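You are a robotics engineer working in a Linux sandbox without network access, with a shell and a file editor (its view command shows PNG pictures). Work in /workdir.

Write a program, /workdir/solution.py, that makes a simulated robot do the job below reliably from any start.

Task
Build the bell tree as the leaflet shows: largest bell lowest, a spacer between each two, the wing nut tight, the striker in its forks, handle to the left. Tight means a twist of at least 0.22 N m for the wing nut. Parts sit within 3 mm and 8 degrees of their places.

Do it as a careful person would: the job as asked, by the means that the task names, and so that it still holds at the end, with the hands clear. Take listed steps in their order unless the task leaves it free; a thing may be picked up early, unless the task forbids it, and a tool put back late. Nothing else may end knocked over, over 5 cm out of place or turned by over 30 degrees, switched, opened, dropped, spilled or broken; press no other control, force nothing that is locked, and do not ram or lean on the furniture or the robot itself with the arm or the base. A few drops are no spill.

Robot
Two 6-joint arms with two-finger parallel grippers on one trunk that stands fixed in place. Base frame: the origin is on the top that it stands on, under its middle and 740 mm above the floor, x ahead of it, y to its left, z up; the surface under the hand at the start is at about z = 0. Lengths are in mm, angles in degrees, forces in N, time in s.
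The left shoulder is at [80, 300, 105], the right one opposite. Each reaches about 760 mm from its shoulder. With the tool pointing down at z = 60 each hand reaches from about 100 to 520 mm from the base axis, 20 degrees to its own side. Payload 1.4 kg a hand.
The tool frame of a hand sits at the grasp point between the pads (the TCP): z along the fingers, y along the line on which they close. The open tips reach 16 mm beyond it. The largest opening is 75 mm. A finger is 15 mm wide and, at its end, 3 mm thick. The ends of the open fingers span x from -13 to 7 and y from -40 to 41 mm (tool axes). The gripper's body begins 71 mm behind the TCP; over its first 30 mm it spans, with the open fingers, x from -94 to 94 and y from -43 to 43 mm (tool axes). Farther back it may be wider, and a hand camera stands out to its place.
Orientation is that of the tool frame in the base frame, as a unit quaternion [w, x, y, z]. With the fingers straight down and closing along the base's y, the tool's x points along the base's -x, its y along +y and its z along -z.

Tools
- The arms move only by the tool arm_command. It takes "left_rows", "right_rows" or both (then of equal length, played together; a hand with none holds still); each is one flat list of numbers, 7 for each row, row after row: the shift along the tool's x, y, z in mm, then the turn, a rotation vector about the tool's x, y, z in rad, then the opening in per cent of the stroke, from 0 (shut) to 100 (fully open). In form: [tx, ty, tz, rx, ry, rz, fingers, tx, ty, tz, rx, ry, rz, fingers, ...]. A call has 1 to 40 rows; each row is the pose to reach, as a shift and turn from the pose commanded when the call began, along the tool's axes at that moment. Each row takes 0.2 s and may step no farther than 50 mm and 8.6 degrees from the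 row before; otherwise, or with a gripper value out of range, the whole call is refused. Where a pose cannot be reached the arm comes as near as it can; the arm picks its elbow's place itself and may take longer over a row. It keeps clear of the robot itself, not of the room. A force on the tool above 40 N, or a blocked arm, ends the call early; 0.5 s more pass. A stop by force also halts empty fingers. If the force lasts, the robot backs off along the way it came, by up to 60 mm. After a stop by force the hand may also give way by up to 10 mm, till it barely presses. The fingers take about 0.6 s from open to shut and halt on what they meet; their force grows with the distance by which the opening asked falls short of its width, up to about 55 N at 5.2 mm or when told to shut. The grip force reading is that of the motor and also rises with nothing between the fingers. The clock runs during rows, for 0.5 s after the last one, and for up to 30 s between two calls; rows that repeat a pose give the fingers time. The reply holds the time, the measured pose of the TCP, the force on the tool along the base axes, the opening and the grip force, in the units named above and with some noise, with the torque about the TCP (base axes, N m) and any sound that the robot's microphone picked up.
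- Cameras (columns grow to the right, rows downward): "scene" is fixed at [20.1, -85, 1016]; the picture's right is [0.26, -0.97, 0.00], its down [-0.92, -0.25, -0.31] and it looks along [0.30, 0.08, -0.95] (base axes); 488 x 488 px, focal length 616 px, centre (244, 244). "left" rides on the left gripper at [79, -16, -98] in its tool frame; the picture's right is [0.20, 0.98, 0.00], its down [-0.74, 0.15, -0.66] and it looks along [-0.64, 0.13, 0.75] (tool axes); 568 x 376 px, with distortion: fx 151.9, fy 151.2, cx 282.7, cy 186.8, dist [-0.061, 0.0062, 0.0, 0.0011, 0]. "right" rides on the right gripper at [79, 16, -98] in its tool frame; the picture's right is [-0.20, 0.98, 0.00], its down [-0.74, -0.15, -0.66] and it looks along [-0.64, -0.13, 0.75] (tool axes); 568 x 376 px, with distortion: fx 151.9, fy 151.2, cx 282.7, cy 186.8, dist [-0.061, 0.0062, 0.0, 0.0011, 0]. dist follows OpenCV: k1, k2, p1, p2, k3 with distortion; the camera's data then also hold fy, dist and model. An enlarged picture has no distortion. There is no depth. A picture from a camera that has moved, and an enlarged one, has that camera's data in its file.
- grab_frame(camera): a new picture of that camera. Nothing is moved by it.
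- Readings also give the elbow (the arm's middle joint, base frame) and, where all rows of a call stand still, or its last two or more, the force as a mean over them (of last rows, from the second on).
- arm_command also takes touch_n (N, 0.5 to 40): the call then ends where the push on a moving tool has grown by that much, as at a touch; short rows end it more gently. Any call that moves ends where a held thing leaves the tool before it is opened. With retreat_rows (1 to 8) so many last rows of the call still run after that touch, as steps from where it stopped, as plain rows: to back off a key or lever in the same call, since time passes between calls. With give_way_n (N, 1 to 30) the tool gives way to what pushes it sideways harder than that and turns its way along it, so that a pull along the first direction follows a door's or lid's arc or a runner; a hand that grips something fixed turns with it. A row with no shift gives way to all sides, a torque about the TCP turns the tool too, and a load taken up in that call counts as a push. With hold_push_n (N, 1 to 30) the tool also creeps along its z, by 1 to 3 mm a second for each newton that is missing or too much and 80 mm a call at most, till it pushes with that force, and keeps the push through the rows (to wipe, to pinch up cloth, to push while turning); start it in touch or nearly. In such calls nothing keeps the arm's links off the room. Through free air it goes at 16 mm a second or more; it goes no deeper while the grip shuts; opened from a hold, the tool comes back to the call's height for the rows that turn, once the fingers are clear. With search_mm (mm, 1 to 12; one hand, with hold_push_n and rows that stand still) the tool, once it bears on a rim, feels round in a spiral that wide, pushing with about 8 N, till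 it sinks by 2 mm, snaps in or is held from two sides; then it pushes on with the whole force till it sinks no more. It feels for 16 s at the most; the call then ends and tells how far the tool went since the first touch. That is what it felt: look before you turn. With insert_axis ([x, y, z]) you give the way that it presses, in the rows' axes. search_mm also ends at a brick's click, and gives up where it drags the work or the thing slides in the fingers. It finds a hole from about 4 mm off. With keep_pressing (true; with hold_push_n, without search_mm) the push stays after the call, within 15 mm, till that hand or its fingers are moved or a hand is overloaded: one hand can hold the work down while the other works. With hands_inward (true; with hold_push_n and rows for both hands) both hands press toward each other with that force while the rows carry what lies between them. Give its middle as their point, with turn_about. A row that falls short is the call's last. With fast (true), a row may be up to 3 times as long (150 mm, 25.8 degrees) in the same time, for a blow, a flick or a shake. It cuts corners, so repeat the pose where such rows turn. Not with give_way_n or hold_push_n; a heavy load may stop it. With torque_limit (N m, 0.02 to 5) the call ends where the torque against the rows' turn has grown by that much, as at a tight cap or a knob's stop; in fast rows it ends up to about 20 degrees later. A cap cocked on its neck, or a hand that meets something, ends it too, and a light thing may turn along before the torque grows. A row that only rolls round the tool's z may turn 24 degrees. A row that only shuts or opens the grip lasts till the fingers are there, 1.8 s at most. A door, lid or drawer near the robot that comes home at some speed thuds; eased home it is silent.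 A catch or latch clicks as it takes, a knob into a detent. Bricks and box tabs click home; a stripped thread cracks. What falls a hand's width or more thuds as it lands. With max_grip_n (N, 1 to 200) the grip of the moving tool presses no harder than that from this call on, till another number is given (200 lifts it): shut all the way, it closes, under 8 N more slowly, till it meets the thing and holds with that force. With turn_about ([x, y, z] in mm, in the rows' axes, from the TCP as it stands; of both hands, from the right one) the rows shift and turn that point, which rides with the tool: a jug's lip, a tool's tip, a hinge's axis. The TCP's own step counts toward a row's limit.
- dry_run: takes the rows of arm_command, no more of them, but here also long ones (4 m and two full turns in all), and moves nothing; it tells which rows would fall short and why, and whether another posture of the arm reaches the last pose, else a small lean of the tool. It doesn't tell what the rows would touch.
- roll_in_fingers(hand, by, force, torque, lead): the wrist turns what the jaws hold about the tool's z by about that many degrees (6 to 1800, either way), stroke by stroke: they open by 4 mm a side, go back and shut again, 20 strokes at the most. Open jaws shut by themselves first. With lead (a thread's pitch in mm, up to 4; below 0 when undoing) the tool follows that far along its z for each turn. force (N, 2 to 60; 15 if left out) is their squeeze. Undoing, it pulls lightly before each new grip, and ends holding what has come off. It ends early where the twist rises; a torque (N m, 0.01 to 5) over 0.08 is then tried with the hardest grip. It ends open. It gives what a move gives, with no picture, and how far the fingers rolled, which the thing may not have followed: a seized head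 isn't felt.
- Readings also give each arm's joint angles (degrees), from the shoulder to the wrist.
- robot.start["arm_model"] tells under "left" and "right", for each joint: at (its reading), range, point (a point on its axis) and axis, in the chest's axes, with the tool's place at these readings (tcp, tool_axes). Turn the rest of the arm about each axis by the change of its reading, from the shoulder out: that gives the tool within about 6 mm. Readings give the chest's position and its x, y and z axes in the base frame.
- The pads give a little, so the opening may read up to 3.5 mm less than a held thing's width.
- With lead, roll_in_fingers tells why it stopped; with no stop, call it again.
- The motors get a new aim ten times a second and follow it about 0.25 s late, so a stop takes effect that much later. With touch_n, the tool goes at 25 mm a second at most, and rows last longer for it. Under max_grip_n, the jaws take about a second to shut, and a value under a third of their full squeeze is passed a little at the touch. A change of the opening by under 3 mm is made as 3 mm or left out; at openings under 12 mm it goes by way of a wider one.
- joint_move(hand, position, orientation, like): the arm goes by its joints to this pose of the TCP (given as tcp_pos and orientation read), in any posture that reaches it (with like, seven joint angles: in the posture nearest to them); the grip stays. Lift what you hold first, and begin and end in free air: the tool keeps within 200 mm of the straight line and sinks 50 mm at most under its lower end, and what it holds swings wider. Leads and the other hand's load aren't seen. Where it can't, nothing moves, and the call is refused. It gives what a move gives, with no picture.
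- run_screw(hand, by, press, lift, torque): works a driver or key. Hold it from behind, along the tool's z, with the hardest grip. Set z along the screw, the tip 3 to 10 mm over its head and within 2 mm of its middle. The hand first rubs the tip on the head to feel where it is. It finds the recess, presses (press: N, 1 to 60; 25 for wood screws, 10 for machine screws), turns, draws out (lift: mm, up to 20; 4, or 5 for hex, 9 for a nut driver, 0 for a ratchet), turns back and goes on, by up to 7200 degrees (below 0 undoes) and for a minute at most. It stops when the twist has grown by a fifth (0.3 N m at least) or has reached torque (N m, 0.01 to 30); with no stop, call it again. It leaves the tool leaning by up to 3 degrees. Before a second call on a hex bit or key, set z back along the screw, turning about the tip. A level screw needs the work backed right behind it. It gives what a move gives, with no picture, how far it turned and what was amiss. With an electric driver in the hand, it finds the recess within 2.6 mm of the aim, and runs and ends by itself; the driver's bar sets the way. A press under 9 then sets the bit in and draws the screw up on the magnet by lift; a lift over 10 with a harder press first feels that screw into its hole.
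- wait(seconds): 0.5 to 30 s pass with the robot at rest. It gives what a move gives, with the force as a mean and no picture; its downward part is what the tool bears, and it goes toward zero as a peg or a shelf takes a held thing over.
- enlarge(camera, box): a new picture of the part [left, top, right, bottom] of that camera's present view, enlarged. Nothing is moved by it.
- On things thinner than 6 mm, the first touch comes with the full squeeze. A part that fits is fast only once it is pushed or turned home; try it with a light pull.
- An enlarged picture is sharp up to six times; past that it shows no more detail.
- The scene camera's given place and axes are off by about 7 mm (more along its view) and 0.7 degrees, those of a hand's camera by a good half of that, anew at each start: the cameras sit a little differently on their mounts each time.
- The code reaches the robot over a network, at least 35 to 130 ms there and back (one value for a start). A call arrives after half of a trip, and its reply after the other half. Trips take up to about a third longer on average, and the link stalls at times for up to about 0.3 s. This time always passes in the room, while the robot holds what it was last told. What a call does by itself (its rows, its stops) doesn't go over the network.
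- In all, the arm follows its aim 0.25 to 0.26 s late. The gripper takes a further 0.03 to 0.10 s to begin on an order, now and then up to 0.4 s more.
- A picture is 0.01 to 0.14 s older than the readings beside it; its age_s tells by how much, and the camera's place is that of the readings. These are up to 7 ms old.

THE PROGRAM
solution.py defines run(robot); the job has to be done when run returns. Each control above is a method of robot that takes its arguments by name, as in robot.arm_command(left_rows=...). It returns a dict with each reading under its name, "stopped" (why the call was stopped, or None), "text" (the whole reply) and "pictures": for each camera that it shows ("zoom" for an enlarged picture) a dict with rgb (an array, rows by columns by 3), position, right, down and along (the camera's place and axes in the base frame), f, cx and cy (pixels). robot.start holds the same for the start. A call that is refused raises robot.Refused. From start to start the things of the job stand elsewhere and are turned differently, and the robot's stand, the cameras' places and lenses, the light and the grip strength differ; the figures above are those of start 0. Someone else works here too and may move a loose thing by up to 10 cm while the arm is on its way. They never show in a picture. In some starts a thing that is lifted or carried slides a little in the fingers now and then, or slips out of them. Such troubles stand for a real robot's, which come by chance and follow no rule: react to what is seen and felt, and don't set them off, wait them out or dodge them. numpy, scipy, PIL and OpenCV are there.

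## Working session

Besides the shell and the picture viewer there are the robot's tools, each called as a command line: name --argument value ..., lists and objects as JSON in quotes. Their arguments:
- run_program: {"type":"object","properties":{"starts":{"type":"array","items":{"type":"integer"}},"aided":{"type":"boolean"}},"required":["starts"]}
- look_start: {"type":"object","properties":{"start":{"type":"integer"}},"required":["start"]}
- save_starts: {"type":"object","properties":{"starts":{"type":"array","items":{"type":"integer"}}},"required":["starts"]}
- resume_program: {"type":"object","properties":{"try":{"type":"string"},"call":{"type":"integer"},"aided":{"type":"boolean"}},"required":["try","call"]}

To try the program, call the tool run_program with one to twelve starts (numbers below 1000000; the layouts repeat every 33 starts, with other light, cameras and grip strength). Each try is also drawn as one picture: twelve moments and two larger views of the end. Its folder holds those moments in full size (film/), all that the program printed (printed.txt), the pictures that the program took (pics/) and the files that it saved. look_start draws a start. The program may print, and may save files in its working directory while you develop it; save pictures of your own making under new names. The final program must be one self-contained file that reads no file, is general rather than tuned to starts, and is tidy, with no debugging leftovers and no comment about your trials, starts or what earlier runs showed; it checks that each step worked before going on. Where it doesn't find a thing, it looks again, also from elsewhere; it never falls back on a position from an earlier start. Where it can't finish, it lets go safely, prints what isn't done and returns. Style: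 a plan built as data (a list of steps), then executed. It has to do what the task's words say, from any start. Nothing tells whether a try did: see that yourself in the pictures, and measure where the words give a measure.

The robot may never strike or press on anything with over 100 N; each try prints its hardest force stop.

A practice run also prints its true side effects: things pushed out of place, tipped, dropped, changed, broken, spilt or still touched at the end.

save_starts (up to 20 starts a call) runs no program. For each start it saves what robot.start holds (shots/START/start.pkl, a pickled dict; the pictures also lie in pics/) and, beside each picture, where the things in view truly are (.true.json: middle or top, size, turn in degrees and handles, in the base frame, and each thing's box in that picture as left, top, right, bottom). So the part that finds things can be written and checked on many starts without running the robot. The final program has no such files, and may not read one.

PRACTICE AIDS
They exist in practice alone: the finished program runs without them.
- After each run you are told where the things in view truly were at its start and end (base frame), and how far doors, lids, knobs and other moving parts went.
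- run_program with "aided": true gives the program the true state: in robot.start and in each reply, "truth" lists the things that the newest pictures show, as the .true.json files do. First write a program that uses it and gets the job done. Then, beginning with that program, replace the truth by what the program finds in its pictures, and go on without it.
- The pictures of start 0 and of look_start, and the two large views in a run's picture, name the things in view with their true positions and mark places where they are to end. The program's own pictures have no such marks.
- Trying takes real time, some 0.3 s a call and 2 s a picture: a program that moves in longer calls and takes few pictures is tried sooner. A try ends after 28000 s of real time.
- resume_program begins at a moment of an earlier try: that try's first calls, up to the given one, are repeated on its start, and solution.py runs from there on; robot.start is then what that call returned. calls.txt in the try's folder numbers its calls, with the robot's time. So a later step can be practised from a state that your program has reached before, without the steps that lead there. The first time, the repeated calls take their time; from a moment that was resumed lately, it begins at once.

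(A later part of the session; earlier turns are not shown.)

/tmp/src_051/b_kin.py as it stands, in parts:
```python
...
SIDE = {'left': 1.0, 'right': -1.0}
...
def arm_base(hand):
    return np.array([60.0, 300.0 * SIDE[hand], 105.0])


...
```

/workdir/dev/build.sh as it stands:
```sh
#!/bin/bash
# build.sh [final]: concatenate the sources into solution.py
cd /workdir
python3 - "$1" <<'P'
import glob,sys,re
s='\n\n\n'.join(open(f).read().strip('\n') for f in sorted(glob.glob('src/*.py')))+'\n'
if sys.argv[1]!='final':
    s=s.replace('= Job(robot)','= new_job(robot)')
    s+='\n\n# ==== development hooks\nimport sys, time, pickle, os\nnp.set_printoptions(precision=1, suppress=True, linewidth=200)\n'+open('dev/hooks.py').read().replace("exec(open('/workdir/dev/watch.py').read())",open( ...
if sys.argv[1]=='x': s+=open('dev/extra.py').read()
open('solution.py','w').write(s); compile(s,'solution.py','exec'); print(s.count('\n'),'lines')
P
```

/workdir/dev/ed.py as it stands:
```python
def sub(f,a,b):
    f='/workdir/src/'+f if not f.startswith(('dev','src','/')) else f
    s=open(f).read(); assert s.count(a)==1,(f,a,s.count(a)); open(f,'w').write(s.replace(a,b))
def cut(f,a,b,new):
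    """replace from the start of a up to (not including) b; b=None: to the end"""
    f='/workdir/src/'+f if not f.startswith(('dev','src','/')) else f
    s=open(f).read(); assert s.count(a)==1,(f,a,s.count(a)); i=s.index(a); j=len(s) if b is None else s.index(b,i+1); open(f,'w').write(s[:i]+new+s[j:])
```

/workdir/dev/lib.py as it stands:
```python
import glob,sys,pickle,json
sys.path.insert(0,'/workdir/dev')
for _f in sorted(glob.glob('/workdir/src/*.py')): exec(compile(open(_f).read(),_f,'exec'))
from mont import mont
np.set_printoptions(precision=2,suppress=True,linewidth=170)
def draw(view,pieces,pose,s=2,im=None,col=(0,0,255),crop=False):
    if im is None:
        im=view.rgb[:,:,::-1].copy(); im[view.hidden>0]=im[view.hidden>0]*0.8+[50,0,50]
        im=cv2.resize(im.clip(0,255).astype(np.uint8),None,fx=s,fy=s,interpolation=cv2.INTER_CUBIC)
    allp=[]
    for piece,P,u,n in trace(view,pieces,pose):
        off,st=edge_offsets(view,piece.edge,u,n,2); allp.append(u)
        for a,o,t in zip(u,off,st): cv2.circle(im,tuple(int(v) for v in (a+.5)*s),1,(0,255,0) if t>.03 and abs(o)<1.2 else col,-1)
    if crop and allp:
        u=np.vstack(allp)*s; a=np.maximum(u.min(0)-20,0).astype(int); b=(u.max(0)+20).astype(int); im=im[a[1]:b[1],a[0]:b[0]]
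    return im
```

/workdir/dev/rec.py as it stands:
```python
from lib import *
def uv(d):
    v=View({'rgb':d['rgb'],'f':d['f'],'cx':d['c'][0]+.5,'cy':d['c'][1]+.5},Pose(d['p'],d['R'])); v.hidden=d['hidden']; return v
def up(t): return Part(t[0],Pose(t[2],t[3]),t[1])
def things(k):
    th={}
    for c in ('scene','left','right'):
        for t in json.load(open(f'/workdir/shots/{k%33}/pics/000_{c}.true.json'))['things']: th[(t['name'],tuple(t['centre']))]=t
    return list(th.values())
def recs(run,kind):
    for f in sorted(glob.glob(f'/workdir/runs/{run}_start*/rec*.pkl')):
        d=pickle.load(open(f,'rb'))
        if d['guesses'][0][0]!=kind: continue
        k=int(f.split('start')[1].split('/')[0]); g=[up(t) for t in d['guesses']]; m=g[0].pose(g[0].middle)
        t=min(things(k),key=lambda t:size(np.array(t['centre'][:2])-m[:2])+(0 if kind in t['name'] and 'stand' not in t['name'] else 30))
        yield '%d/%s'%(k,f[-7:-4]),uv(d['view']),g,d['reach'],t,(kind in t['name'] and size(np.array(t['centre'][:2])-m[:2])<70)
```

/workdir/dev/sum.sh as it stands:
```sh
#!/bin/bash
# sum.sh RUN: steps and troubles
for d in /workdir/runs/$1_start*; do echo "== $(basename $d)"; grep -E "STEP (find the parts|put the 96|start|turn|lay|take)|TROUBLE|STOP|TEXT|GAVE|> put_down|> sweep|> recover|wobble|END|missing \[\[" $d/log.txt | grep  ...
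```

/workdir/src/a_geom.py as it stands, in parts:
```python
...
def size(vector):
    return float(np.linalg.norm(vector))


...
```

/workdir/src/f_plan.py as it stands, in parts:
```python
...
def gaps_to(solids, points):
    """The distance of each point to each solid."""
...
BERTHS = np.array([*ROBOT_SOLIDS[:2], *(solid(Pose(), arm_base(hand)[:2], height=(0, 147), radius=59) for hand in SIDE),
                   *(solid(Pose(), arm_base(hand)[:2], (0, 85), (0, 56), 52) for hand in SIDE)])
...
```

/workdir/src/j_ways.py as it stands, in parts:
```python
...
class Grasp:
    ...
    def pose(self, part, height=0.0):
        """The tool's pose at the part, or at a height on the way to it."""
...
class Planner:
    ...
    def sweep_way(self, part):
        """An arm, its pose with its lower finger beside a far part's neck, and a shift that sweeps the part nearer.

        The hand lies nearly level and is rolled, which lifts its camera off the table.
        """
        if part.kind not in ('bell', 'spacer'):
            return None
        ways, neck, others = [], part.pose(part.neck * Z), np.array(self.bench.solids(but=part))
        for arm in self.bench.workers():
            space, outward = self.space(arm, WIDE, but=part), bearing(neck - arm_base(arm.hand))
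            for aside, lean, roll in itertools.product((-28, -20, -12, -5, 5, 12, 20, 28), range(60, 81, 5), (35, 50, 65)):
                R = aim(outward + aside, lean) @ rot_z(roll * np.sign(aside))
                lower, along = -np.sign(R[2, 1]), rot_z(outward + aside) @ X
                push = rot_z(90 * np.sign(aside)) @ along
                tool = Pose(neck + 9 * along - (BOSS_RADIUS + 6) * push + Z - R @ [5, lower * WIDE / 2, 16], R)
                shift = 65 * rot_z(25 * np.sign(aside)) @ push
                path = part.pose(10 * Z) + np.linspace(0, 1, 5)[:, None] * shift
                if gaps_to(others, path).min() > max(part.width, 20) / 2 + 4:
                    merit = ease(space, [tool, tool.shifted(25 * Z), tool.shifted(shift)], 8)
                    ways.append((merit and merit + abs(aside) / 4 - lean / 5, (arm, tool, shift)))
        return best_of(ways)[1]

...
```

```bash
cd /workdir; grep -l "> sweep spacer" runs/04*/log.txt; for d in runs/0[45]*_start*; do k=${d##*start}; if [ $((k%33)) = 6 ]; then echo $d; grep -E "> take spacer|TROUBLE|GAVE|STEP take" $d/log.txt | cut -c1-130 | tail -12; fi; done; python3 - <<'E'
import sys; sys.path.insert(0,'/workdir/dev')
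from rec import *
for k in range(33):
    for t in things(k):
        p=np.array(t['centre'],float)
        g=gaps_to(BERTHS,np.array([[p[0],p[1],15]])).min()
        if g<25 and 'leaflet' not in t['name']: print(k,t['name'],p,t['yaw'],t.get('tilt'),round(g))
E
```

```text
runs/042_start53/log.txt
runs/040_start39
120 162s > take spacer<[312.6 237.8   1.2] y-0 t0> left lean 30 turned 0 at [0.  0.  4.5]
250 327s > take spacer<[251.1 156.2   1.3] y-0 t0> left lean 30 turned 0 at [0.  0.  4.5]
335 434s > take spacer<[181.  196.4   1.9] y-0 t0> left lean 30 turned 0 at [0.  0.  4.5]
423 547s > take spacer<[187.8 135.6   1.3] y-0 t0> left lean 30 turned 0 at [0.  0.  4.5]
526 663s > take spacer<[111.5 193.3   1.3] y-0 t0> right lean 40 turned 120 at [0.  0.  4.5]
2127 3293s STEP take the hands away
runs/044_start105
0 spacer [110. 234.   5.] -125.0 0 -2
1 spacer [120. 172.   5.] 67.0 0 22
3 spacer [ 107. -193.    5.] -42.0 0 0
6 spacer [113. 193.   5.] -78.0 0 5
8 spacer [66. 29.  5.] -43.0 0 14
9 spacer [125. 208.   5.] -70.0 0 13
13 spacer [132. 277.   5.] -114.0 0 17
16 spacer [119. 219.   5.] -61.0 0 7
18 spacer [ 116. -178.    5.] 84.0 0 15
19 spacer [130. 219.   5.] -105.0 0 18
20 spacer [143. 290.   5.] -83.0 0 25
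20 spacer [108. 362.   5.] -60.0 0 -4
21 spacer [  90. -178.    5.] -18.0 0 -4
22 spacer [ 58. 163.   5.] -56.0 0 0
26 spacer [  86. -151.    5.] -68.0 0 17
29 spacer [77. -8.  5.] -23.0 0 19
30 spacer [113. 434.   5.] -103.0 0 20
```

```bash
cd /workdir; pkill xargs; pkill -f fake.py; cat > /tmp/e4.py <<'E'
import sys; sys.path.insert(0,'dev')
from ed import *
sub('src/j_ways.py',"""        if part.kind not in ('bell', 'spacer'):
            return None
        ways, neck""","""        if part.kind not in ('bell', 'spacer') or min(size(part.pose.p - arm_base(hand)) for hand in SIDE) < 500:
            return None
        ways, neck""")
E
python3 /tmp/e4.py; cat /tmp/fake.txt | tail -n +9; dev/build.sh; export OMP_NUM_THREADS=1 OPENBLAS_NUM_THREADS=1; (cat /tmp/layouts.txt | tr ' ' '\n' | BERTH=-10 xargs -P1 -n4 nice python3 dev/fake.py > /tmp/fake.txt 2>&1 &)
```

```text
FAIL 044_start102 L3 s0 |96 r35 |s r30 |88 r30 |s r35 |80 r35 |s r25 |72 r30 |s r35 |64 r50 |s [no hand can get at the spacer] [no hand can get at the spacer] [no hand can get at the spacer] [no hand can get at the spacer] [no hand can get at the spacer] [no hand can get at the spacer] 182s
2618 lines
```

run_program --starts '[132,143,168,171,178,185,186,166,190,191,192,196]'

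```text
start 132: the program ran to its end; ended at 1538 s after 1225 calls; force stops 0; side effects: bt nut is still touched; picture: runs/054_start132/film.png
truly, at the start (base frame, mm): bell tree stand middle [368.0, 7.0, 89.0], turned -159.0 degrees; cup bell middle [400.0, -170.0, 18.0], turned -91.0 degrees; spacer middle [152.0, 54.0, 5.0], turned -121.0 degrees; cup bell middle [427.0, 324.0, 17.0], turned -125.0 degrees; spacer middle [251.0, 159.0, 5.0], turned -77.0 degrees; cup bell middle [307.0, -288.0, 16.0], turned -7.0 degrees; spacer middle [323.0, 151.0, 5.0], turned 88.0 degrees; cup bell middle [426.0, 174.0, 15.0], turned 132.0 degrees; spacer middle [288.0, 333.0, 5.0], turned -54.0 degrees; cup bell middle [459.0, -291.0, 14.0], turned -70.0 degrees; spacer middle [110.0, 234.0, 5.0], turned -125.0 degrees; cup bell middle [299.0, -172.0, 13.0], turned -81.0 degrees; striker middle [160.0, -180.0, 7.0], turned -106.0 degrees; wing nut middle [186.0, 219.0, 9.0], turned 178.0 degrees; leaflet middle [598.0, 23.0, 133.0], turned -89.0 degrees
truly, at the end (base frame, mm): bell tree stand middle [368.0, 7.0, 89.0], turned -159.0 degrees; cup bell middle [373.0, -6.0, 44.0], turned -71.0 degrees; cup bell middle [373.0, -6.0, 65.0], turned -119.0 degrees; cup bell middle [374.0, -5.0, 87.0], turned 16.0 degrees; spacer middle [373.0, -6.0, 66.0], turned 3.0 degrees; cup bell middle [373.0, -6.0, 109.0], turned 58.0 degrees; spacer middle [374.0, -6.0, 129.0], turned 47.0 degrees; cup bell middle [374.0, -6.0, 131.0], turned -46.0 degrees; cup bell middle [373.0, -6.0, 153.0], turned -60.0 degrees; striker middle [160.0, -180.0, 7.0], turned -106.0 degrees; wing nut middle [50.0, 44.0, 9.0], turned -96.0 degrees
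Stopped: no hand can get at the nut. Not done: start the wing nut on the thread; turn the wing nut tight; lay the striker in its forks; slide the striker to the middle; take the hands away.

start 143: the program ran to its end; ended at 1387 s after 955 calls; force stops 0; side effects: none; picture: runs/054_start143/film.png
truly, at the start (base frame, mm): bell tree stand middle [232.0, 1.0, 89.0], turned -105.0 degrees; cup bell middle [428.0, -136.0, 18.0], turned -4.0 degrees; spacer middle [347.0, 1.0, 5.0], turned -99.0 degrees; cup bell middle [489.0, 310.0, 17.0], turned -56.0 degrees; spacer middle [344.0, 144.0, 5.0], turned -96.0 degrees; cup bell middle [312.0, -303.0, 16.0], turned -92.0 degrees; spacer middle [211.0, 211.0, 5.0], turned -93.0 degrees; cup bell middle [441.0, 132.0, 15.0], turned -5.0 degrees; spacer middle [268.0, 223.0, 5.0], turned -114.0 degrees; cup bell middle [463.0, -265.0, 14.0], turned -70.0 degrees; spacer middle [322.0, 230.0, 5.0], turned -103.0 degrees; cup bell middle [324.0, -155.0, 13.0], turned -109.0 degrees; striker middle [150.0, -216.0, 7.0], turned -80.0 degrees; wing nut middle [282.0, 156.0, 11.0], turned -107.0 degrees; leaflet middle [637.0, -44.0, 133.0], turned -85.0 degrees
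truly, at the end (base frame, mm): bell tree stand middle [232.0, 1.0, 89.0], turned -105.0 degrees; cup bell middle [245.0, -3.0, 43.0], turned 34.0 degrees; spacer middle [245.0, -3.0, 108.0], turned -62.0 degrees; cup bell middle [245.0, -3.0, 65.0], turned -146.0 degrees; spacer middle [245.0, -3.0, 149.0], turned -171.0 degrees; cup bell middle [245.0, -3.0, 87.0], turned -37.0 degrees; cup bell middle [245.0, -3.0, 109.0], turned -87.0 degrees; spacer middle [245.0, -3.0, 87.0], turned 138.0 degrees; cup bell middle [244.0, -3.0, 131.0], turned -16.0 degrees; spacer middle [244.0, -3.0, 129.0], turned 172.0 degrees; cup bell middle [245.0, -3.0, 153.0], turned -60.0 degrees; striker middle [183.0, 22.0, 32.0], turned -104.0 degrees; wing nut middle [245.0, -3.0, 176.0], turned -90.0 degrees
The bell tree is built.

start 168: the program ran to its end; ended at 1696 s after 1724 calls; force stops 0; side effects: none; picture: runs/054_start168/film.png
truly, at the start (base frame, mm): bell tree stand middle [377.0, -280.0, 89.0], turned -5.0 degrees; cup bell middle [621.0, -293.0, 18.0], turned -37.0 degrees; spacer middle [225.0, -332.0, 5.0], turned -72.0 degrees; cup bell middle [164.0, -4.0, 17.0], turned -31.0 degrees; cup bell middle [552.0, -472.0, 16.0], turned -50.0 degrees; spacer middle [168.0, -124.0, 5.0], turned -9.0 degrees; cup bell middle [256.0, -78.0, 15.0], turned -28.0 degrees; spacer middle [130.0, -147.0, 5.0], turned -79.0 degrees; cup bell middle [698.0, -395.0, 14.0], turned -23.0 degrees; spacer middle [107.0, -193.0, 5.0], turned -42.0 degrees; cup bell middle [498.0, -394.0, 13.0], turned -46.0 degrees; striker middle [351.0, -541.0, 7.0], turned -82.0 degrees; leaflet middle [505.0, 30.0, 133.0], turned -54.0 degrees
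truly, at the end (base frame, mm): bell tree stand middle [377.0, -280.0, 89.0], turned -5.0 degrees; cup bell middle [378.0, -267.0, 43.0], turned -45.0 degrees; cup bell middle [378.0, -267.0, 65.0], turned -64.0 degrees; cup bell middle [378.0, -267.0, 87.0], turned -50.0 degrees; cup bell middle [379.0, -267.0, 109.0], turned -176.0 degrees; cup bell middle [379.0, -267.0, 131.0], turned -62.0 degrees; cup bell middle [379.0, -267.0, 153.0], turned -46.0 degrees; striker middle [367.0, -332.0, 32.0], turned -4.0 degrees; wing nut middle [378.0, -267.0, 176.0], turned -12.0 degrees; leaflet middle [505.0, 30.0, 133.0], turned -54.0 degrees
The bell tree is built.

start 171: the program ran to its end; ended at 1418 s after 1049 calls; force stops 1, the hardest at 40 N; side effects: none; picture: runs/054_start171/film.png
truly, at the start (base frame, mm): bell tree stand middle [286.0, -2.0, 89.0], turned -17.0 degrees; cup bell middle [442.0, -178.0, 18.0], turned -105.0 degrees; spacer middle [190.0, 137.0, 5.0], turned -89.0 degrees; cup bell middle [485.0, 315.0, 17.0], turned -79.0 degrees; cup bell middle [322.0, -288.0, 16.0], turned -90.0 degrees; cup bell middle [406.0, 147.0, 15.0], turned -99.0 degrees; cup bell middle [450.0, -329.0, 14.0], turned -128.0 degrees; spacer middle [316.0, 237.0, 5.0], turned 20.0 degrees; cup bell middle [317.0, -152.0, 13.0], turned -64.0 degrees; striker middle [133.0, -115.0, 7.0], turned -92.0 degrees; wing nut middle [327.0, 170.0, 11.0], turned -97.0 degrees; leaflet middle [615.0, -48.0, 133.0], turned -91.0 degrees
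truly, at the end (base frame, mm): bell tree stand middle [286.0, -2.0, 89.0], turned -17.0 degrees; cup bell middle [289.0, 11.0, 43.0], turned -58.0 degrees; cup bell middle [290.0, 11.0, 65.0], turned -162.0 degrees; cup bell middle [290.0, 11.0, 87.0], turned -69.0 degrees; cup bell middle [290.0, 11.0, 109.0], turned -165.0 degrees; cup bell middle [290.0, 11.0, 131.0], turned -80.0 degrees; spacer middle [289.0, 11.0, 129.0], turned -53.0 degrees; cup bell middle [289.0, 11.0, 153.0], turned -20.0 degrees; striker middle [263.0, -50.0, 32.0], turned -18.0 degrees; wing nut middle [290.0, 11.0, 176.0], turned -39.0 degrees
The bell tree is built.

start 178: the program ran to its end; ended at 1674 s after 1283 calls; force stops 0; side effects: none; picture: runs/054_start178/film.png
truly, at the start (base frame, mm): bell tree stand middle [305.0, 23.0, 89.0], turned -11.0 degrees; cup bell middle [436.0, -148.0, 18.0], turned -78.0 degrees; spacer middle [126.0, 117.0, 5.0], turned 78.0 degrees; cup bell middle [334.0, 386.0, 17.0], turned -92.0 degrees; spacer middle [233.0, 180.0, 5.0], turned -93.0 degrees; cup bell middle [306.0, -289.0, 16.0], turned -91.0 degrees; spacer middle [356.0, 273.0, 5.0], turned -113.0 degrees; cup bell middle [316.0, 191.0, 15.0], turned -72.0 degrees; spacer middle [132.0, 277.0, 5.0], turned -114.0 degrees; cup bell middle [415.0, -271.0, 14.0], turned -88.0 degrees; spacer middle [258.0, 311.0, 5.0], turned -71.0 degrees; cup bell middle [301.0, -131.0, 13.0], turned -84.0 degrees; striker middle [205.0, -186.0, 7.0], turned -73.0 degrees; wing nut middle [416.0, 168.0, 11.0], turned -121.0 degrees; leaflet middle [613.0, 109.0, 133.0], turned -88.0 degrees
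truly, at the end (base frame, mm): bell tree stand middle [305.0, 23.0, 89.0], turned -11.0 degrees; cup bell middle [307.0, 35.0, 43.0], turned -147.0 degrees; cup bell middle [308.0, 36.0, 65.0], turned -160.0 degrees; cup bell middle [307.0, 36.0, 87.0], turned -123.0 degrees; spacer middle [307.0, 36.0, 66.0], turned 171.0 degrees; cup bell middle [307.0, 36.0, 109.0], turned -130.0 degrees; cup bell middle [307.0, 36.0, 131.0], turned -126.0 degrees; spacer middle [307.0, 35.0, 87.0], turned 159.0 degrees; cup bell middle [307.0, 35.0, 153.0], turned -149.0 degrees; striker middle [288.0, -27.0, 32.0], turned -12.0 degrees; wing nut middle [307.0, 36.0, 176.0], turned -61.0 degrees; leaflet middle [613.0, 109.0, 133.0], turned -88.0 degrees
The bell tree is built.

start 185: the program ran to its end; ended at 1454 s after 1052 calls; force stops 0; side effects: none; picture: runs/054_start185/film.png
truly, at the start (base frame, mm): bell tree stand middle [335.0, 109.0, 89.0], turned 85.0 degrees; cup bell middle [399.0, -74.0, 18.0], turned -82.0 degrees; spacer middle [212.0, 128.0, 5.0], turned -120.0 degrees; cup bell middle [383.0, 412.0, 17.0], turned -77.0 degrees; spacer middle [288.0, 260.0, 5.0], turned -116.0 degrees; cup bell middle [305.0, -190.0, 16.0], turned -90.0 degrees; spacer middle [291.0, 389.0, 5.0], turned -60.0 degrees; cup bell middle [411.0, 301.0, 15.0], turned -3.0 degrees; spacer middle [143.0, 290.0, 5.0], turned -83.0 degrees; cup bell middle [481.0, -209.0, 14.0], turned 24.0 degrees; spacer middle [108.0, 362.0, 5.0], turned -60.0 degrees; cup bell middle [165.0, -62.0, 13.0], turned -89.0 degrees; striker middle [234.0, -128.0, 7.0], turned -90.0 degrees; wing nut middle [315.0, 317.0, 11.0], turned -125.0 degrees; leaflet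 middle [612.0, 143.0, 133.0], turned -95.0 degrees
truly, at the end (base frame, mm): bell tree stand middle [335.0, 109.0, 89.0], turned 85.0 degrees; cup bell middle [322.0, 110.0, 43.0], turned -79.0 degrees; cup bell middle [322.0, 110.0, 65.0], turned -136.0 degrees; spacer middle [321.0, 111.0, 108.0], turned 175.0 degrees; cup bell middle [322.0, 111.0, 87.0], turned -38.0 degrees; spacer middle [322.0, 110.0, 87.0], turned -141.0 degrees; cup bell middle [322.0, 111.0, 109.0], turned -53.0 degrees; cup bell middle [321.0, 111.0, 131.0], turned 54.0 degrees; cup bell middle [321.0, 110.0, 153.0], turned 106.0 degrees; striker middle [386.0, 97.0, 32.0], turned 85.0 degrees; wing nut middle [322.0, 110.0, 176.0], turned 139.0 degrees; leaflet middle [612.0, 143.0, 133.0], turned -95.0 degrees
The bell tree is built.

start 186: the program ran to its end; ended at 1617 s after 1255 calls; force stops 0; side effects: none; picture: runs/054_start186/film.png
truly, at the start (base frame, mm): bell tree stand middle [417.0, -154.0, 89.0], turned -150.0 degrees; cup bell middle [563.0, -254.0, 18.0], turned -46.0 degrees; spacer middle [296.0, -247.0, 5.0], turned -43.0 degrees; cup bell middle [157.0, 80.0, 17.0], turned -28.0 degrees; spacer middle [250.0, -137.0, 5.0], turned -45.0 degrees; cup bell middle [578.0, -434.0, 16.0], turned -43.0 degrees; spacer middle [90.0, -178.0, 5.0], turned -18.0 degrees; cup bell middle [318.0, 2.0, 15.0], turned -105.0 degrees; spacer middle [205.0, -75.0, 5.0], turned -44.0 degrees; cup bell middle [665.0, -300.0, 14.0], turned -42.0 degrees; spacer middle [122.0, -32.0, 5.0], turned -18.0 degrees; cup bell middle [517.0, -357.0, 13.0], turned -138.0 degrees; striker middle [353.0, -427.0, 7.0], turned -35.0 degrees; wing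 nut middle [286.0, -76.0, 9.0], turned 138.0 degrees; leaflet middle [554.0, 31.0, 133.0], turned -48.0 degrees
truly, at the end (base frame, mm): bell tree stand middle [417.0, -154.0, 89.0], turned -150.0 degrees; cup bell middle [424.0, -166.0, 43.0], turned -65.0 degrees; cup bell middle [424.0, -166.0, 65.0], turned -100.0 degrees; cup bell middle [424.0, -166.0, 87.0], turned -37.0 degrees; cup bell middle [424.0, -166.0, 109.0], turned -126.0 degrees; cup bell middle [424.0, -166.0, 131.0], turned -77.0 degrees; cup bell middle [424.0, -166.0, 153.0], turned -164.0 degrees; striker middle [398.0, -105.0, 32.0], turned -150.0 degrees; wing nut middle [424.0, -166.0, 176.0], turned -19.0 degrees; leaflet middle [554.0, 31.0, 133.0], turned -48.0 degrees
The bell tree is built.

start 166: the program ran to its end; ended at 1591 s after 1162 calls; force stops 0; side effects: none; picture: runs/054_start166/film.png
truly, at the start (base frame, mm): bell tree stand middle [178.0, -12.0, 89.0], turned -123.0 degrees; cup bell middle [382.0, -53.0, 18.0], turned -53.0 degrees; spacer middle [267.0, 147.0, 5.0], turned -158.0 degrees; cup bell middle [332.0, 349.0, 17.0], turned -17.0 degrees; spacer middle [242.0, 195.0, 5.0], turned -85.0 degrees; cup bell middle [314.0, -289.0, 16.0], turned -91.0 degrees; spacer middle [196.0, 176.0, 5.0], turned -93.0 degrees; cup bell middle [350.0, 90.0, 15.0], turned -121.0 degrees; spacer middle [120.0, 172.0, 5.0], turned 67.0 degrees; cup bell middle [523.0, -296.0, 14.0], turned -78.0 degrees; cup bell middle [378.0, -181.0, 13.0], turned -79.0 degrees; striker middle [237.0, -257.0, 7.0], turned -92.0 degrees; wing nut middle [336.0, 203.0, 9.0], turned -35.0 degrees; leaflet middle [623.0, 63.0, 133.0], turned -85.0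 degrees
truly, at the end (base frame, mm): bell tree stand middle [178.0, -12.0, 89.0], turned -123.0 degrees; cup bell middle [189.0, -19.0, 43.0], turned -8.0 degrees; cup bell middle [190.0, -19.0, 65.0], turned -120.0 degrees; cup bell middle [190.0, -19.0, 87.0], turned -48.0 degrees; cup bell middle [190.0, -19.0, 109.0], turned 157.0 degrees; cup bell middle [189.0, -19.0, 131.0], turned -39.0 degrees; cup bell middle [190.0, -19.0, 153.0], turned -52.0 degrees; striker middle [137.0, 22.0, 32.0], turned -123.0 degrees; wing nut middle [189.0, -19.0, 176.0], turned -117.0 degrees
The bell tree is built.

start 190: the program ran to its end; ended at 1553 s after 1143 calls; force stops 0; side effects: none; picture: runs/054_start190/film.png
truly, at the start (base frame, mm): bell tree stand middle [348.0, -11.0, 89.0], turned -124.0 degrees; cup bell middle [418.0, -192.0, 18.0], turned -85.0 degrees; spacer middle [157.0, 48.0, 5.0], turned -115.0 degrees; cup bell middle [385.0, 323.0, 17.0], turned -76.0 degrees; spacer middle [136.0, 164.0, 5.0], turned -164.0 degrees; cup bell middle [304.0, -272.0, 16.0], turned -85.0 degrees; spacer middle [117.0, 115.0, 5.0], turned 15.0 degrees; cup bell middle [382.0, 180.0, 15.0], turned 23.0 degrees; spacer middle [176.0, 325.0, 5.0], turned 118.0 degrees; cup bell middle [425.0, -330.0, 14.0], turned -101.0 degrees; spacer middle [171.0, 265.0, 5.0], turned -90.0 degrees; cup bell middle [311.0, -180.0, 13.0], turned -88.0 degrees; striker middle [134.0, -168.0, 7.0], turned -78.0 degrees; wing nut middle [280.0, 256.0, 9.0], turned 154.0 degrees; leaflet middle [631.0, 30.0, 133.0], turned -90.0 degrees
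truly, at the end (base frame, mm): bell tree stand middle [348.0, -11.0, 89.0], turned -124.0 degrees; cup bell middle [360.0, -18.0, 43.0], turned -61.0 degrees; cup bell middle [359.0, -18.0, 65.0], turned -127.0 degrees; cup bell middle [359.0, -18.0, 87.0], turned -41.0 degrees; cup bell middle [360.0, -18.0, 109.0], turned -36.0 degrees; cup bell middle [360.0, -18.0, 131.0], turned -83.0 degrees; cup bell middle [360.0, -18.0, 153.0], turned -80.0 degrees; striker middle [308.0, 24.0, 32.0], turned -125.0 degrees; wing nut middle [360.0, -18.0, 176.0], turned -128.0 degrees
The bell tree is built.

start 191: the program ran to its end; ended at 1436 s after 1045 calls; force stops 0; side effects: none; picture: runs/054_start191/film.png
truly, at the start (base frame, mm): bell tree stand middle [410.0, -224.0, 89.0], turned 38.0 degrees; cup bell middle [669.0, -231.0, 18.0], turned -44.0 degrees; spacer middle [317.0, -117.0, 5.0], turned -49.0 degrees; cup bell middle [283.0, 69.0, 17.0], turned -21.0 degrees; spacer middle [304.0, -167.0, 5.0], turned 64.0 degrees; cup bell middle [654.0, -431.0, 16.0], turned -46.0 degrees; spacer middle [143.0, -179.0, 5.0], turned -13.0 degrees; cup bell middle [388.0, -42.0, 15.0], turned 71.0 degrees; spacer middle [231.0, -42.0, 5.0], turned -49.0 degrees; cup bell middle [761.0, -294.0, 14.0], turned -28.0 degrees; spacer middle [86.0, -151.0, 5.0], turned -68.0 degrees; cup bell middle [587.0, -304.0, 13.0], turned -62.0 degrees; striker middle [456.0, -477.0, 7.0], turned -66.0 degrees; wing nut middle [241.0, -181.0, 11.0], turned -27.0 degrees; leaflet middle [649.0, 44.0, 133.0], turned -49.0 degrees
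truly, at the end (base frame, mm): bell tree stand middle [410.0, -224.0, 89.0], turned 38.0 degrees; cup bell middle [402.0, -213.0, 43.0], turned -101.0 degrees; cup bell middle [402.0, -213.0, 65.0], turned -17.0 degrees; cup bell middle [402.0, -213.0, 87.0], turned -73.0 degrees; cup bell middle [401.0, -212.0, 109.0], turned 70.0 degrees; cup bell middle [402.0, -213.0, 131.0], turned -64.0 degrees; cup bell middle [402.0, -213.0, 153.0], turned -110.0 degrees; striker middle [437.0, -269.0, 32.0], turned 38.0 degrees; wing nut middle [402.0, -213.0, 176.0], turned 13.0 degrees
The bell tree is built.

start 192: the program ran to its end; ended at 1831 s after 1326 calls; force stops 0; side effects: none; picture: runs/054_start192/film.png
truly, at the start (base frame, mm): bell tree stand middle [394.0, -294.0, 89.0], turned -141.0 degrees; cup bell middle [647.0, -230.0, 18.0], turned -61.0 degrees; spacer middle [324.0, -180.0, 5.0], turned -26.0 degrees; cup bell middle [250.0, 105.0, 17.0], turned -59.0 degrees; spacer middle [313.0, -55.0, 5.0], turned 47.0 degrees; cup bell middle [663.0, -448.0, 16.0], turned -45.0 degrees; cup bell middle [421.0, -46.0, 15.0], turned -97.0 degrees; spacer middle [237.0, -74.0, 5.0], turned -26.0 degrees; cup bell middle [712.0, -348.0, 14.0], turned -49.0 degrees; spacer middle [131.0, -65.0, 5.0], turned -34.0 degrees; cup bell middle [578.0, -351.0, 13.0], turned -29.0 degrees; striker middle [519.0, -459.0, 7.0], turned -19.0 degrees; wing nut middle [327.0, -111.0, 9.0], turned -69.0 degrees; leaflet middle [545.0, 81.0, 133.0], turned -48.0 degrees
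truly, at the end (base frame, mm): bell tree stand middle [394.0, -294.0, 89.0], turned -141.0 degrees; cup bell middle [402.0, -304.0, 43.0], turned -110.0 degrees; cup bell middle [402.0, -304.0, 65.0], turned -71.0 degrees; spacer middle [402.0, -304.0, 87.0], turned -44.0 degrees; cup bell middle [402.0, -304.0, 87.0], turned -78.0 degrees; cup bell middle [402.0, -305.0, 109.0], turned -112.0 degrees; cup bell middle [402.0, -305.0, 131.0], turned -95.0 degrees; cup bell middle [402.0, -305.0, 153.0], turned -97.0 degrees; striker middle [366.0, -249.0, 32.0], turned -141.0 degrees; wing nut middle [402.0, -304.0, 176.0], turned -1.0 degrees; leaflet middle [545.0, 81.0, 133.0], turned -48.0 degrees
The bell tree is built.

start 196: the program ran to its end; ended at 611 s after 493 calls; force stops 0; side effects: none; picture: runs/054_start196/film.png
truly, at the start (base frame, mm): bell tree stand middle [419.0, -249.0, 89.0], turned -61.0 degrees; cup bell middle [666.0, -256.0, 18.0], turned -40.0 degrees; spacer middle [278.0, -306.0, 5.0], turned 158.0 degrees; cup bell middle [285.0, 123.0, 17.0], turned -39.0 degrees; spacer middle [313.0, -128.0, 5.0], turned 84.0 degrees; cup bell middle [647.0, -425.0, 16.0], turned -55.0 degrees; spacer middle [267.0, -40.0, 5.0], turned -74.0 degrees; cup bell middle [370.0, -26.0, 15.0], turned -50.0 degrees; spacer middle [104.0, -140.0, 5.0], turned -37.0 degrees; cup bell middle [778.0, -324.0, 14.0], turned -33.0 degrees; spacer middle [226.0, 46.0, 5.0], turned -12.0 degrees; cup bell middle [555.0, -326.0, 13.0], turned -40.0 degrees; striker middle [366.0, -425.0, 7.0], turned -70.0 degrees; wing nut middle [246.0, -202.0, 9.0], turned 30.0 degrees; leaflet middle [706.0, 3.0, 133.0], turned -51.0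 degrees
truly, at the end (base frame, mm): bell tree stand middle [419.0, -249.0, 89.0], turned -61.0 degrees; cup bell middle [431.0, -243.0, 44.0], turned -81.0 degrees; spacer middle [432.0, -243.0, 129.0], turned 137.0 degrees; cup bell middle [431.0, -243.0, 65.0], turned -96.0 degrees; cup bell middle [432.0, -243.0, 87.0], turned -77.0 degrees; cup bell middle [431.0, -243.0, 109.0], turned -62.0 degrees; spacer middle [104.0, -140.0, 5.0], turned -37.0 degrees; cup bell middle [778.0, -324.0, 14.0], turned -33.0 degrees; cup bell middle [555.0, -326.0, 13.0], turned -40.0 degrees; striker middle [366.0, -425.0, 7.0], turned -70.0 degrees; wing nut middle [246.0, -202.0, 9.0], turned 30.0 degrees
Stopped: no hand can get at the 64 mm bell. Not done: put the 64 mm bell on the rod; put a spacer on the 64 mm bell; put the 56 mm bell on the rod; start the wing nut on the thread; turn the wing nut tight; lay the striker in its forks; slide the striker to the middle; take the hands away.
```

```bash
cd /workdir; dev/sum.sh 054 | grep -v "torque grew\|wobble\|^   (x" | grep -v "STEP \(find\|put the 96\|turn\|take\)" | cut -c1-150; cat /tmp/fake.txt | cut -c1-330
```

```text
== 054_start132
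134 179s  STOP stopped in row 5 (left hand): the held thing left the tool; the commanded pose is now the 
134 179s TROUBLE in take the left hand was stopped 1.00/82 0.99/81
598 752s > put_down left
708 881s STEP start the wing nut on the thread
735 911s > put_down left
768 956s TROUBLE in take the fingers missed the nut 0.86/231 0.85/255
811 1003s > put_down right
1036 1178s  STOP stopped in row 13 (right hand): the held thing left the tool; the commanded pose is now th
1036 1178s TROUBLE in put_down the right arm was stopped on its way 
1088 1283s SURVEY 14 missing [[nut 0]] stand <[372.4   6.5   0. ] y-159 t0>
1154 1402s SURVEY 14 missing [[nut 0]] stand <[372.4   6.5   0. ] y-159 t0>
1213 1518s SURVEY 14 missing [[nut 0]] stand <[372.4   6.5   0. ] y-159 t0>
1225 1538s GAVE UP no hand can get at the nut
1225 1538s END cpu 295
== 054_start143
536 660s STEP start the wing nut on the thread
845 1255s  STOP stopped in row 15 (left hand): the held thing left the tool; the commanded pose is now the
873 1293s STEP lay the striker in its forks
955 1387s END cpu 200
== 054_start166
466 564s > put_down left
549 672s STEP start the wing nut on the thread
564 696s > put_down left
1076 1476s STEP lay the striker in its forks
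1162 1591s END cpu 254
== 054_start168
468 526s  STOP stopped in row 5 (right hand): the held thing left the tool; the commanded pose is now the
468 526s TROUBLE in take the right hand was stopped 0.99/195 0.97/194
656 730s  TEXT right hand out of reach, approached as far as the  arm can: row 16 (row 16: the arm would meet the robot's body; sh
657 731s  TEXT right hand out of reach, approached as far as the  arm can: row 1 (row 1: the arm would meet the robot's body; shor
665 735s  TEXT right hand out of reach, approached as far as the  arm can: row 3 (row 3: the arm would meet the robot's body; shor
667 736s  TEXT right hand out of reach, approached as far as the  arm can: row 1 (row 1: the arm would meet the robot's body; shor
677 744s  TEXT right hand out of reach, approached as far as the  arm can: row 2 (row 2: the arm would meet the robot's body; shor
679 746s  TEXT right hand out of reach, approached as far as the  arm can: row 1 (row 1: the arm would meet the robot's body; shor
702 764s TROUBLE in take the right hand does not get to the spacer 0.99/67 0.99/67
725 778s  TEXT right hand out of reach, approached as far as the  arm can: row 2 (row 2: the arm would meet the robot's body; shor
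727 779s  TEXT right hand out of reach, approached as far as the  arm can: row 1 (row 1: the arm would meet the robot's body; shor
1188 855s  TEXT right hand out of reach, approached as far as the  arm can: row 10 (row 10: the arm would meet the robot's body; s
1209 872s > put_down right
1274 952s  STOP stopped in row 1 (right hand): the held thing left the tool; the commanded pose is now the
1274 952s TROUBLE in enter the right arm was stopped on its way 
1336 1019s STEP start the wing nut on the thread
1647 1602s STEP lay the striker in its forks
1724 1696s END cpu 210
== 054_start171
535 615s  TEXT right hand out of reach, approached as far as the  arm can: row 1 (row 1: the arm would meet the robot's body; shor
541 620s  STOP stopped in row 4 (right hand): the force on the tool passed its limit at 40 N (the reading
541 620s TROUBLE in take the right hand was stopped 0.99/74
668 748s STEP start the wing nut on the thread
993 1350s STEP lay the striker in its forks
1049 1418s END cpu 193
== 054_start178
99 136s  STOP stopped in row 5 (left hand): the held thing left the tool; the commanded pose is now the 
99 136s TROUBLE in take the left hand was stopped 0.84/178 0.87/177
348 434s  TEXT left hand out of reach, approached as far as the a rm can: row 28 (row 28: the arm would meet the other arm; short 
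350 435s  TEXT left hand out of reach, approached as far as the a rm can: row 1 (row 1: the arm would meet the other arm; short by
641 750s  TEXT left hand out of reach, approached as far as the a rm can: row 1 (row 1: the arm would meet the robot's body; short
689 785s > put_down left
819 932s STEP start the wing nut on the thread
1186 1564s STEP lay the striker in its forks
1281 1674s END cpu 204
== 054_start185
437 516s > put_down left
580 678s > put_down left
671 786s STEP start the wing nut on the thread
974 1358s STEP lay the striker in its forks
990 1376s > put_down left
1052 1454s END cpu 202
== 054_start186
619 655s > put_down right
748 793s STEP start the wing nut on the thread
766 818s > put_down left
1156 1488s STEP lay the striker in its forks
1167 1503s > put_down right
1255 1617s END cpu 233
== 054_start190
71 123s > put_down right
410 532s  TEXT right hand out of reach, approached as far as the  arm can: row 1 (row 1: the arm would meet the other arm; short b
551 676s > put_down left
652 798s STEP start the wing nut on the thread
671 825s > put_down left
673 829s  STOP stopped in row 7 (left hand): the held thing left the tool; the commanded pose is now the 
673 829s TROUBLE in put_down the left arm was stopped on its way 
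703 864s > put_down left
1071 1488s STEP lay the striker in its forks
1133 1553s END cpu 249
== 054_start191
479 545s > sweep 64 mm bell<[ 766.5 -294.1   -4.2] y-0 t1> right <[ 767.2 -293.7   45. ] y123 t105> [-46.4  45.6   0. ]
631 716s STEP start the wing nut on the thread
963 1325s STEP lay the striker in its forks
1045 1436s END cpu 198
== 054_start192
559 672s > sweep 64 mm bell<[ 715.1 -347.9    0.7] y0 t0> right <[ 724.2 -353.1   53.9] y117 t115> [-42.5  49.2   0. ]
560 680s  STOP stopped in row 18 (right hand): the arm was blocked; the commanded pose is now the measure
560 680s TROUBLE in sweep the right arm was stopped on its way 
565 685s > sweep 64 mm bell<[ 715.1 -347.9    0.7] y0 t0> right <[ 724.2 -353.1   53.9] y117 t115> [-42.5  49.2   0. ]
568 690s > sweep 64 mm bell<[ 727.4 -355.6    7.3] y0 t1> right <[ 728.8 -362.9   58.8] y118 t100> [-48.5  43.3   0. ]
732 878s STEP start the wing nut on the thread
745 898s > put_down right
1216 1677s STEP lay the striker in its forks
1228 1698s > put_down right
1326 1831s END cpu 238
== 054_start196
493 610s GAVE UP no hand can get at the 64 mm bell
493 610s END cpu 157
ok   051_start132 L0 s0 |96 r35 |s r35 |88 l30 |s r35 |80 r35 |s l30 |72 l35 |s l30 |64 r35 |s l-12 PUT l30 |56 r35 |start l-15 PUT r45 |turn |lay r20x-76 |slide |take 89s
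ok   044_start100 L1 s0 |96 l30 |s l35 |88 l35 |s l35 |80 r30 |s l30 |72 l30 |s r35 |64 r35 |s l-34 PUT r30 |56 r35 |start l-32 PUT r40 |turn |lay r20x-76 |slide |take 94s
ok   044_start101 L2 s0 |96 r35 |s l35 |88 l30 |s l35 |80 l35 |s l30 |72 l30 |s l30 |64 r35 |s l-12 PUT l30 |56 l30 |start l-34 PUT l40 |turn |lay l5x-76 PUT l5x62 |slide |take 97s
ok   044_start102 L3 s0 |96 r35 |s r30 |88 r30 |s r35 |80 r35 |s r25 |72 r30 |s r35 |64 r50 |s r0 PUT r30 |56 r30 |start r45 |turn |lay r35x0 |slide |take 80s
ok   051_start136 L4 s0 |96 r30 |s r35 |88 r30 |s r30 |80 r35 |s r30 |72 r30 |s r30 |64 SWEEP r50 |s r25 |56 r45 |start l42 PUT r45 |turn |lay r35x0 PUT r5x62 |slide |take 73s
ok   044_start104 L5 s0 |96 r50 |s r35 |88 r30 |s r35 |80 r35 |s r30 |72 r30 |s r30 |64 SWEEP SWEEP r50 |s r25 |56 r45 |start r45 |turn |lay r35x0 |slide |take 81s
ok   044_start105 L6 s0 |96 r30 |s l30 |88 l35 |s l35 |80 r30 |s l30 |72 l30 |s l30 |64 r30 |s r45 |56 r30 |start l40 |turn |lay l35x15 |slide |take 80s
ok   049_start139 L7 s0 |96 r35 |s r35 |88 r30 |s r35 |80 r35 |s r30 |72 r35 |s r35 |64 r50 |s l45 |56 r35 |start r35 |turn |lay r5x-76 PUT r-10x-76 |slide |take 74s
ok   049_start140 L8 s0 |96 r35 |s r30 |88 r30 |s r30 |80 r35 |s r30 |72 r35 |s r30 |64 r50 |s l45 |56 r35 |start r40 |turn |lay r5x-76 PUT r20x15 |slide |take 73s
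ok   049_start141 L9 s0 |96 l50 |s l35 |88 l35 |s l35 |80 r35 |s l30 |72 l35 |s l30 |64 r35 |s l0 PUT l30 |56 r35 |start l45 |turn |lay r-10x62 |slide |take 212s
ok   049_start142 L10 s0 |96 r35 |s r35 |88 r35 |s r35 |80 r35 |s r35 |72 r30 |s r15 |64 r35 |s r25 |56 r30 |start r40 |turn |lay r5x62 |slide |take 67s
ok   051_start143 L11 s0 |96 r30 |s l35 |88 l35 |s l35 |80 r30 |s l25 |72 l30 |s l25 |64 r30 |s l35 |56 r30 |start l40 |turn |lay l35x-76 |slide |take 72s
ok   049_start144 L12 s0 |96 r35 |s l30 |88 l35 |s l35 |80 r35 |s l30 |72 l35 |s l30 |64 r30 |s l-34 PUT l30 |56 r30 |start l45 |turn |lay r-25x15 |slide |take 79s
ok   040_start46 L13 s0 |96 r35 |s l35 |88 l30 |s l35 |80 r35 |s l30 |72 l30 |s l30 |64 r35 |s l-24 PUT l30 |56 r35 |start l30 |turn |lay r20x62 |slide |take 76s
ok   049_start146 L14 s0 |96 r35 |s r35 |88 r35 |s r35 |80 r35 |s r30 |72 r35 |s r30 |64 r50 |s r30 |56 r35 |start r35 |turn |lay r35x15 |slide |take 72s
ok   049_start147 L15 s0 |96 r35 |s r35 |88 r30 |s r35 |80 r30 |s r25 |72 r30 |s r35 |64 r35 |s l45 |56 r30 |start l0 PUT r30 |turn |lay r20x0 |slide |take 78s
ok   049_start148 L16 s0 |96 r35 |s l35 |88 l35 |s l35 |80 r35 |s l30 |72 l35 |s l-12 PUT l30 |64 r35 |s l-12 PUT l30 |56 r35 |start l45 |turn |lay r35x15 |slide |take 114s
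ok   049_start149 L17 s0 |96 r35 |s l35 |88 l35 |s r35 |80 r30 |s l30 |72 l30 |s l30 |64 r30 |s l30 |56 r30 |start r40 |turn |lay r20x62 |slide |take 85s
ok   049_start150 L18 s0 |96 r35 |s r35 |88 r35 |s r35 |80 r35 |s r30 |72 r35 |s r30 |64 r35 |s l45 |56 r30 |start l45 |turn |lay r-10x15 |slide |take 75s
ok   049_start151 L19 s0 |96 l35 |s l35 |88 l30 |s l30 |80 l35 |s l30 |72 l35 |s r45 |64 r50 |s l-12 PUT l30 |56 l35 |start l35 |turn |lay l5x-76 PUT l20x0 |slide |take 82s
ok   051_start152 L20 s0 |96 l35 |s r35 |88 l30 |s l30 |80 l35 |s l30 |72 l30 |s l-24 PUT l30 |64 r40 |s l-12b-14s PUT l30 |56 l30 |start l35 |turn |lay l5x-76 PUT l5x62 |slide |take 90s
ok   042_start54 L21 s0 |96 r35 |s r30 |88 r35 |s r30 |80 r35 |s r30 |72 r35 |s r30 |64 r50 |s r-12 PUT r30 |56 r50 |start l-32 PUT r45 |turn |lay r5x-76 PUT r20x15 |slide |take 79s
ok   051_start154 L22 s0 |96 r30 |s r35 |88 l35 |s r35 |80 r30 |s l30 |72 l35 |s l-12 PUT l30 |64 r30 |s l-12 PUT l30 |56 r30 |start l45 |turn |lay r20x-76 |slide |take 99s
ok   051_start155 L23 s0 |96 r35 |s l30 |88 l30 |s l30 |80 r35 |s l30 |72 l30 |s r35 |64 r35 |s l-24 PUT l30 |56 r35 |start l40 |turn |lay r35x15 |slide |take 85s
ok   051_start156 L24 s0 |96 r30 |s l30 |88 l30 |s l35 |80 r30 |s l30 |72 l30 |s l30 |64 r30 |s l30 |56 r30 |start l40 |turn |lay r-25x-76 PUT r20x15 |slide |take 99s
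ok   042_start58 L25 s0 |96 r35 |s r30 |88 l30 |s r35 |80 r35 |s r35 |72 l35 |s l0 PUT l35 |64 r35 |s l0 PUT l35 |56 r35 |start l-15 PUT l35 |turn |lay l35x0 |slide |take 100s
ok   042_start59 L26 s0 |96 r50 |s r30 |88 r30 |s r30 |80 r50 |s r30 |72 r30 |s r25 |64 SWEEP r50 |s r-12 PUT r30 |56 r50 |start r45 |turn |lay r35x15 |slide |take 106s
ok   042_start60 L27 s0 |96 r50 |s r35 |88 r35 |s r35 |80 r50 |s r35 |72 r35 |s r35 |64 SWEEP r50 |s r35 |56 r50 |start r15 PUT r40 |turn |lay r20x-76 PUT r5x-58 PUT r5x0 |slide |take 84s
```

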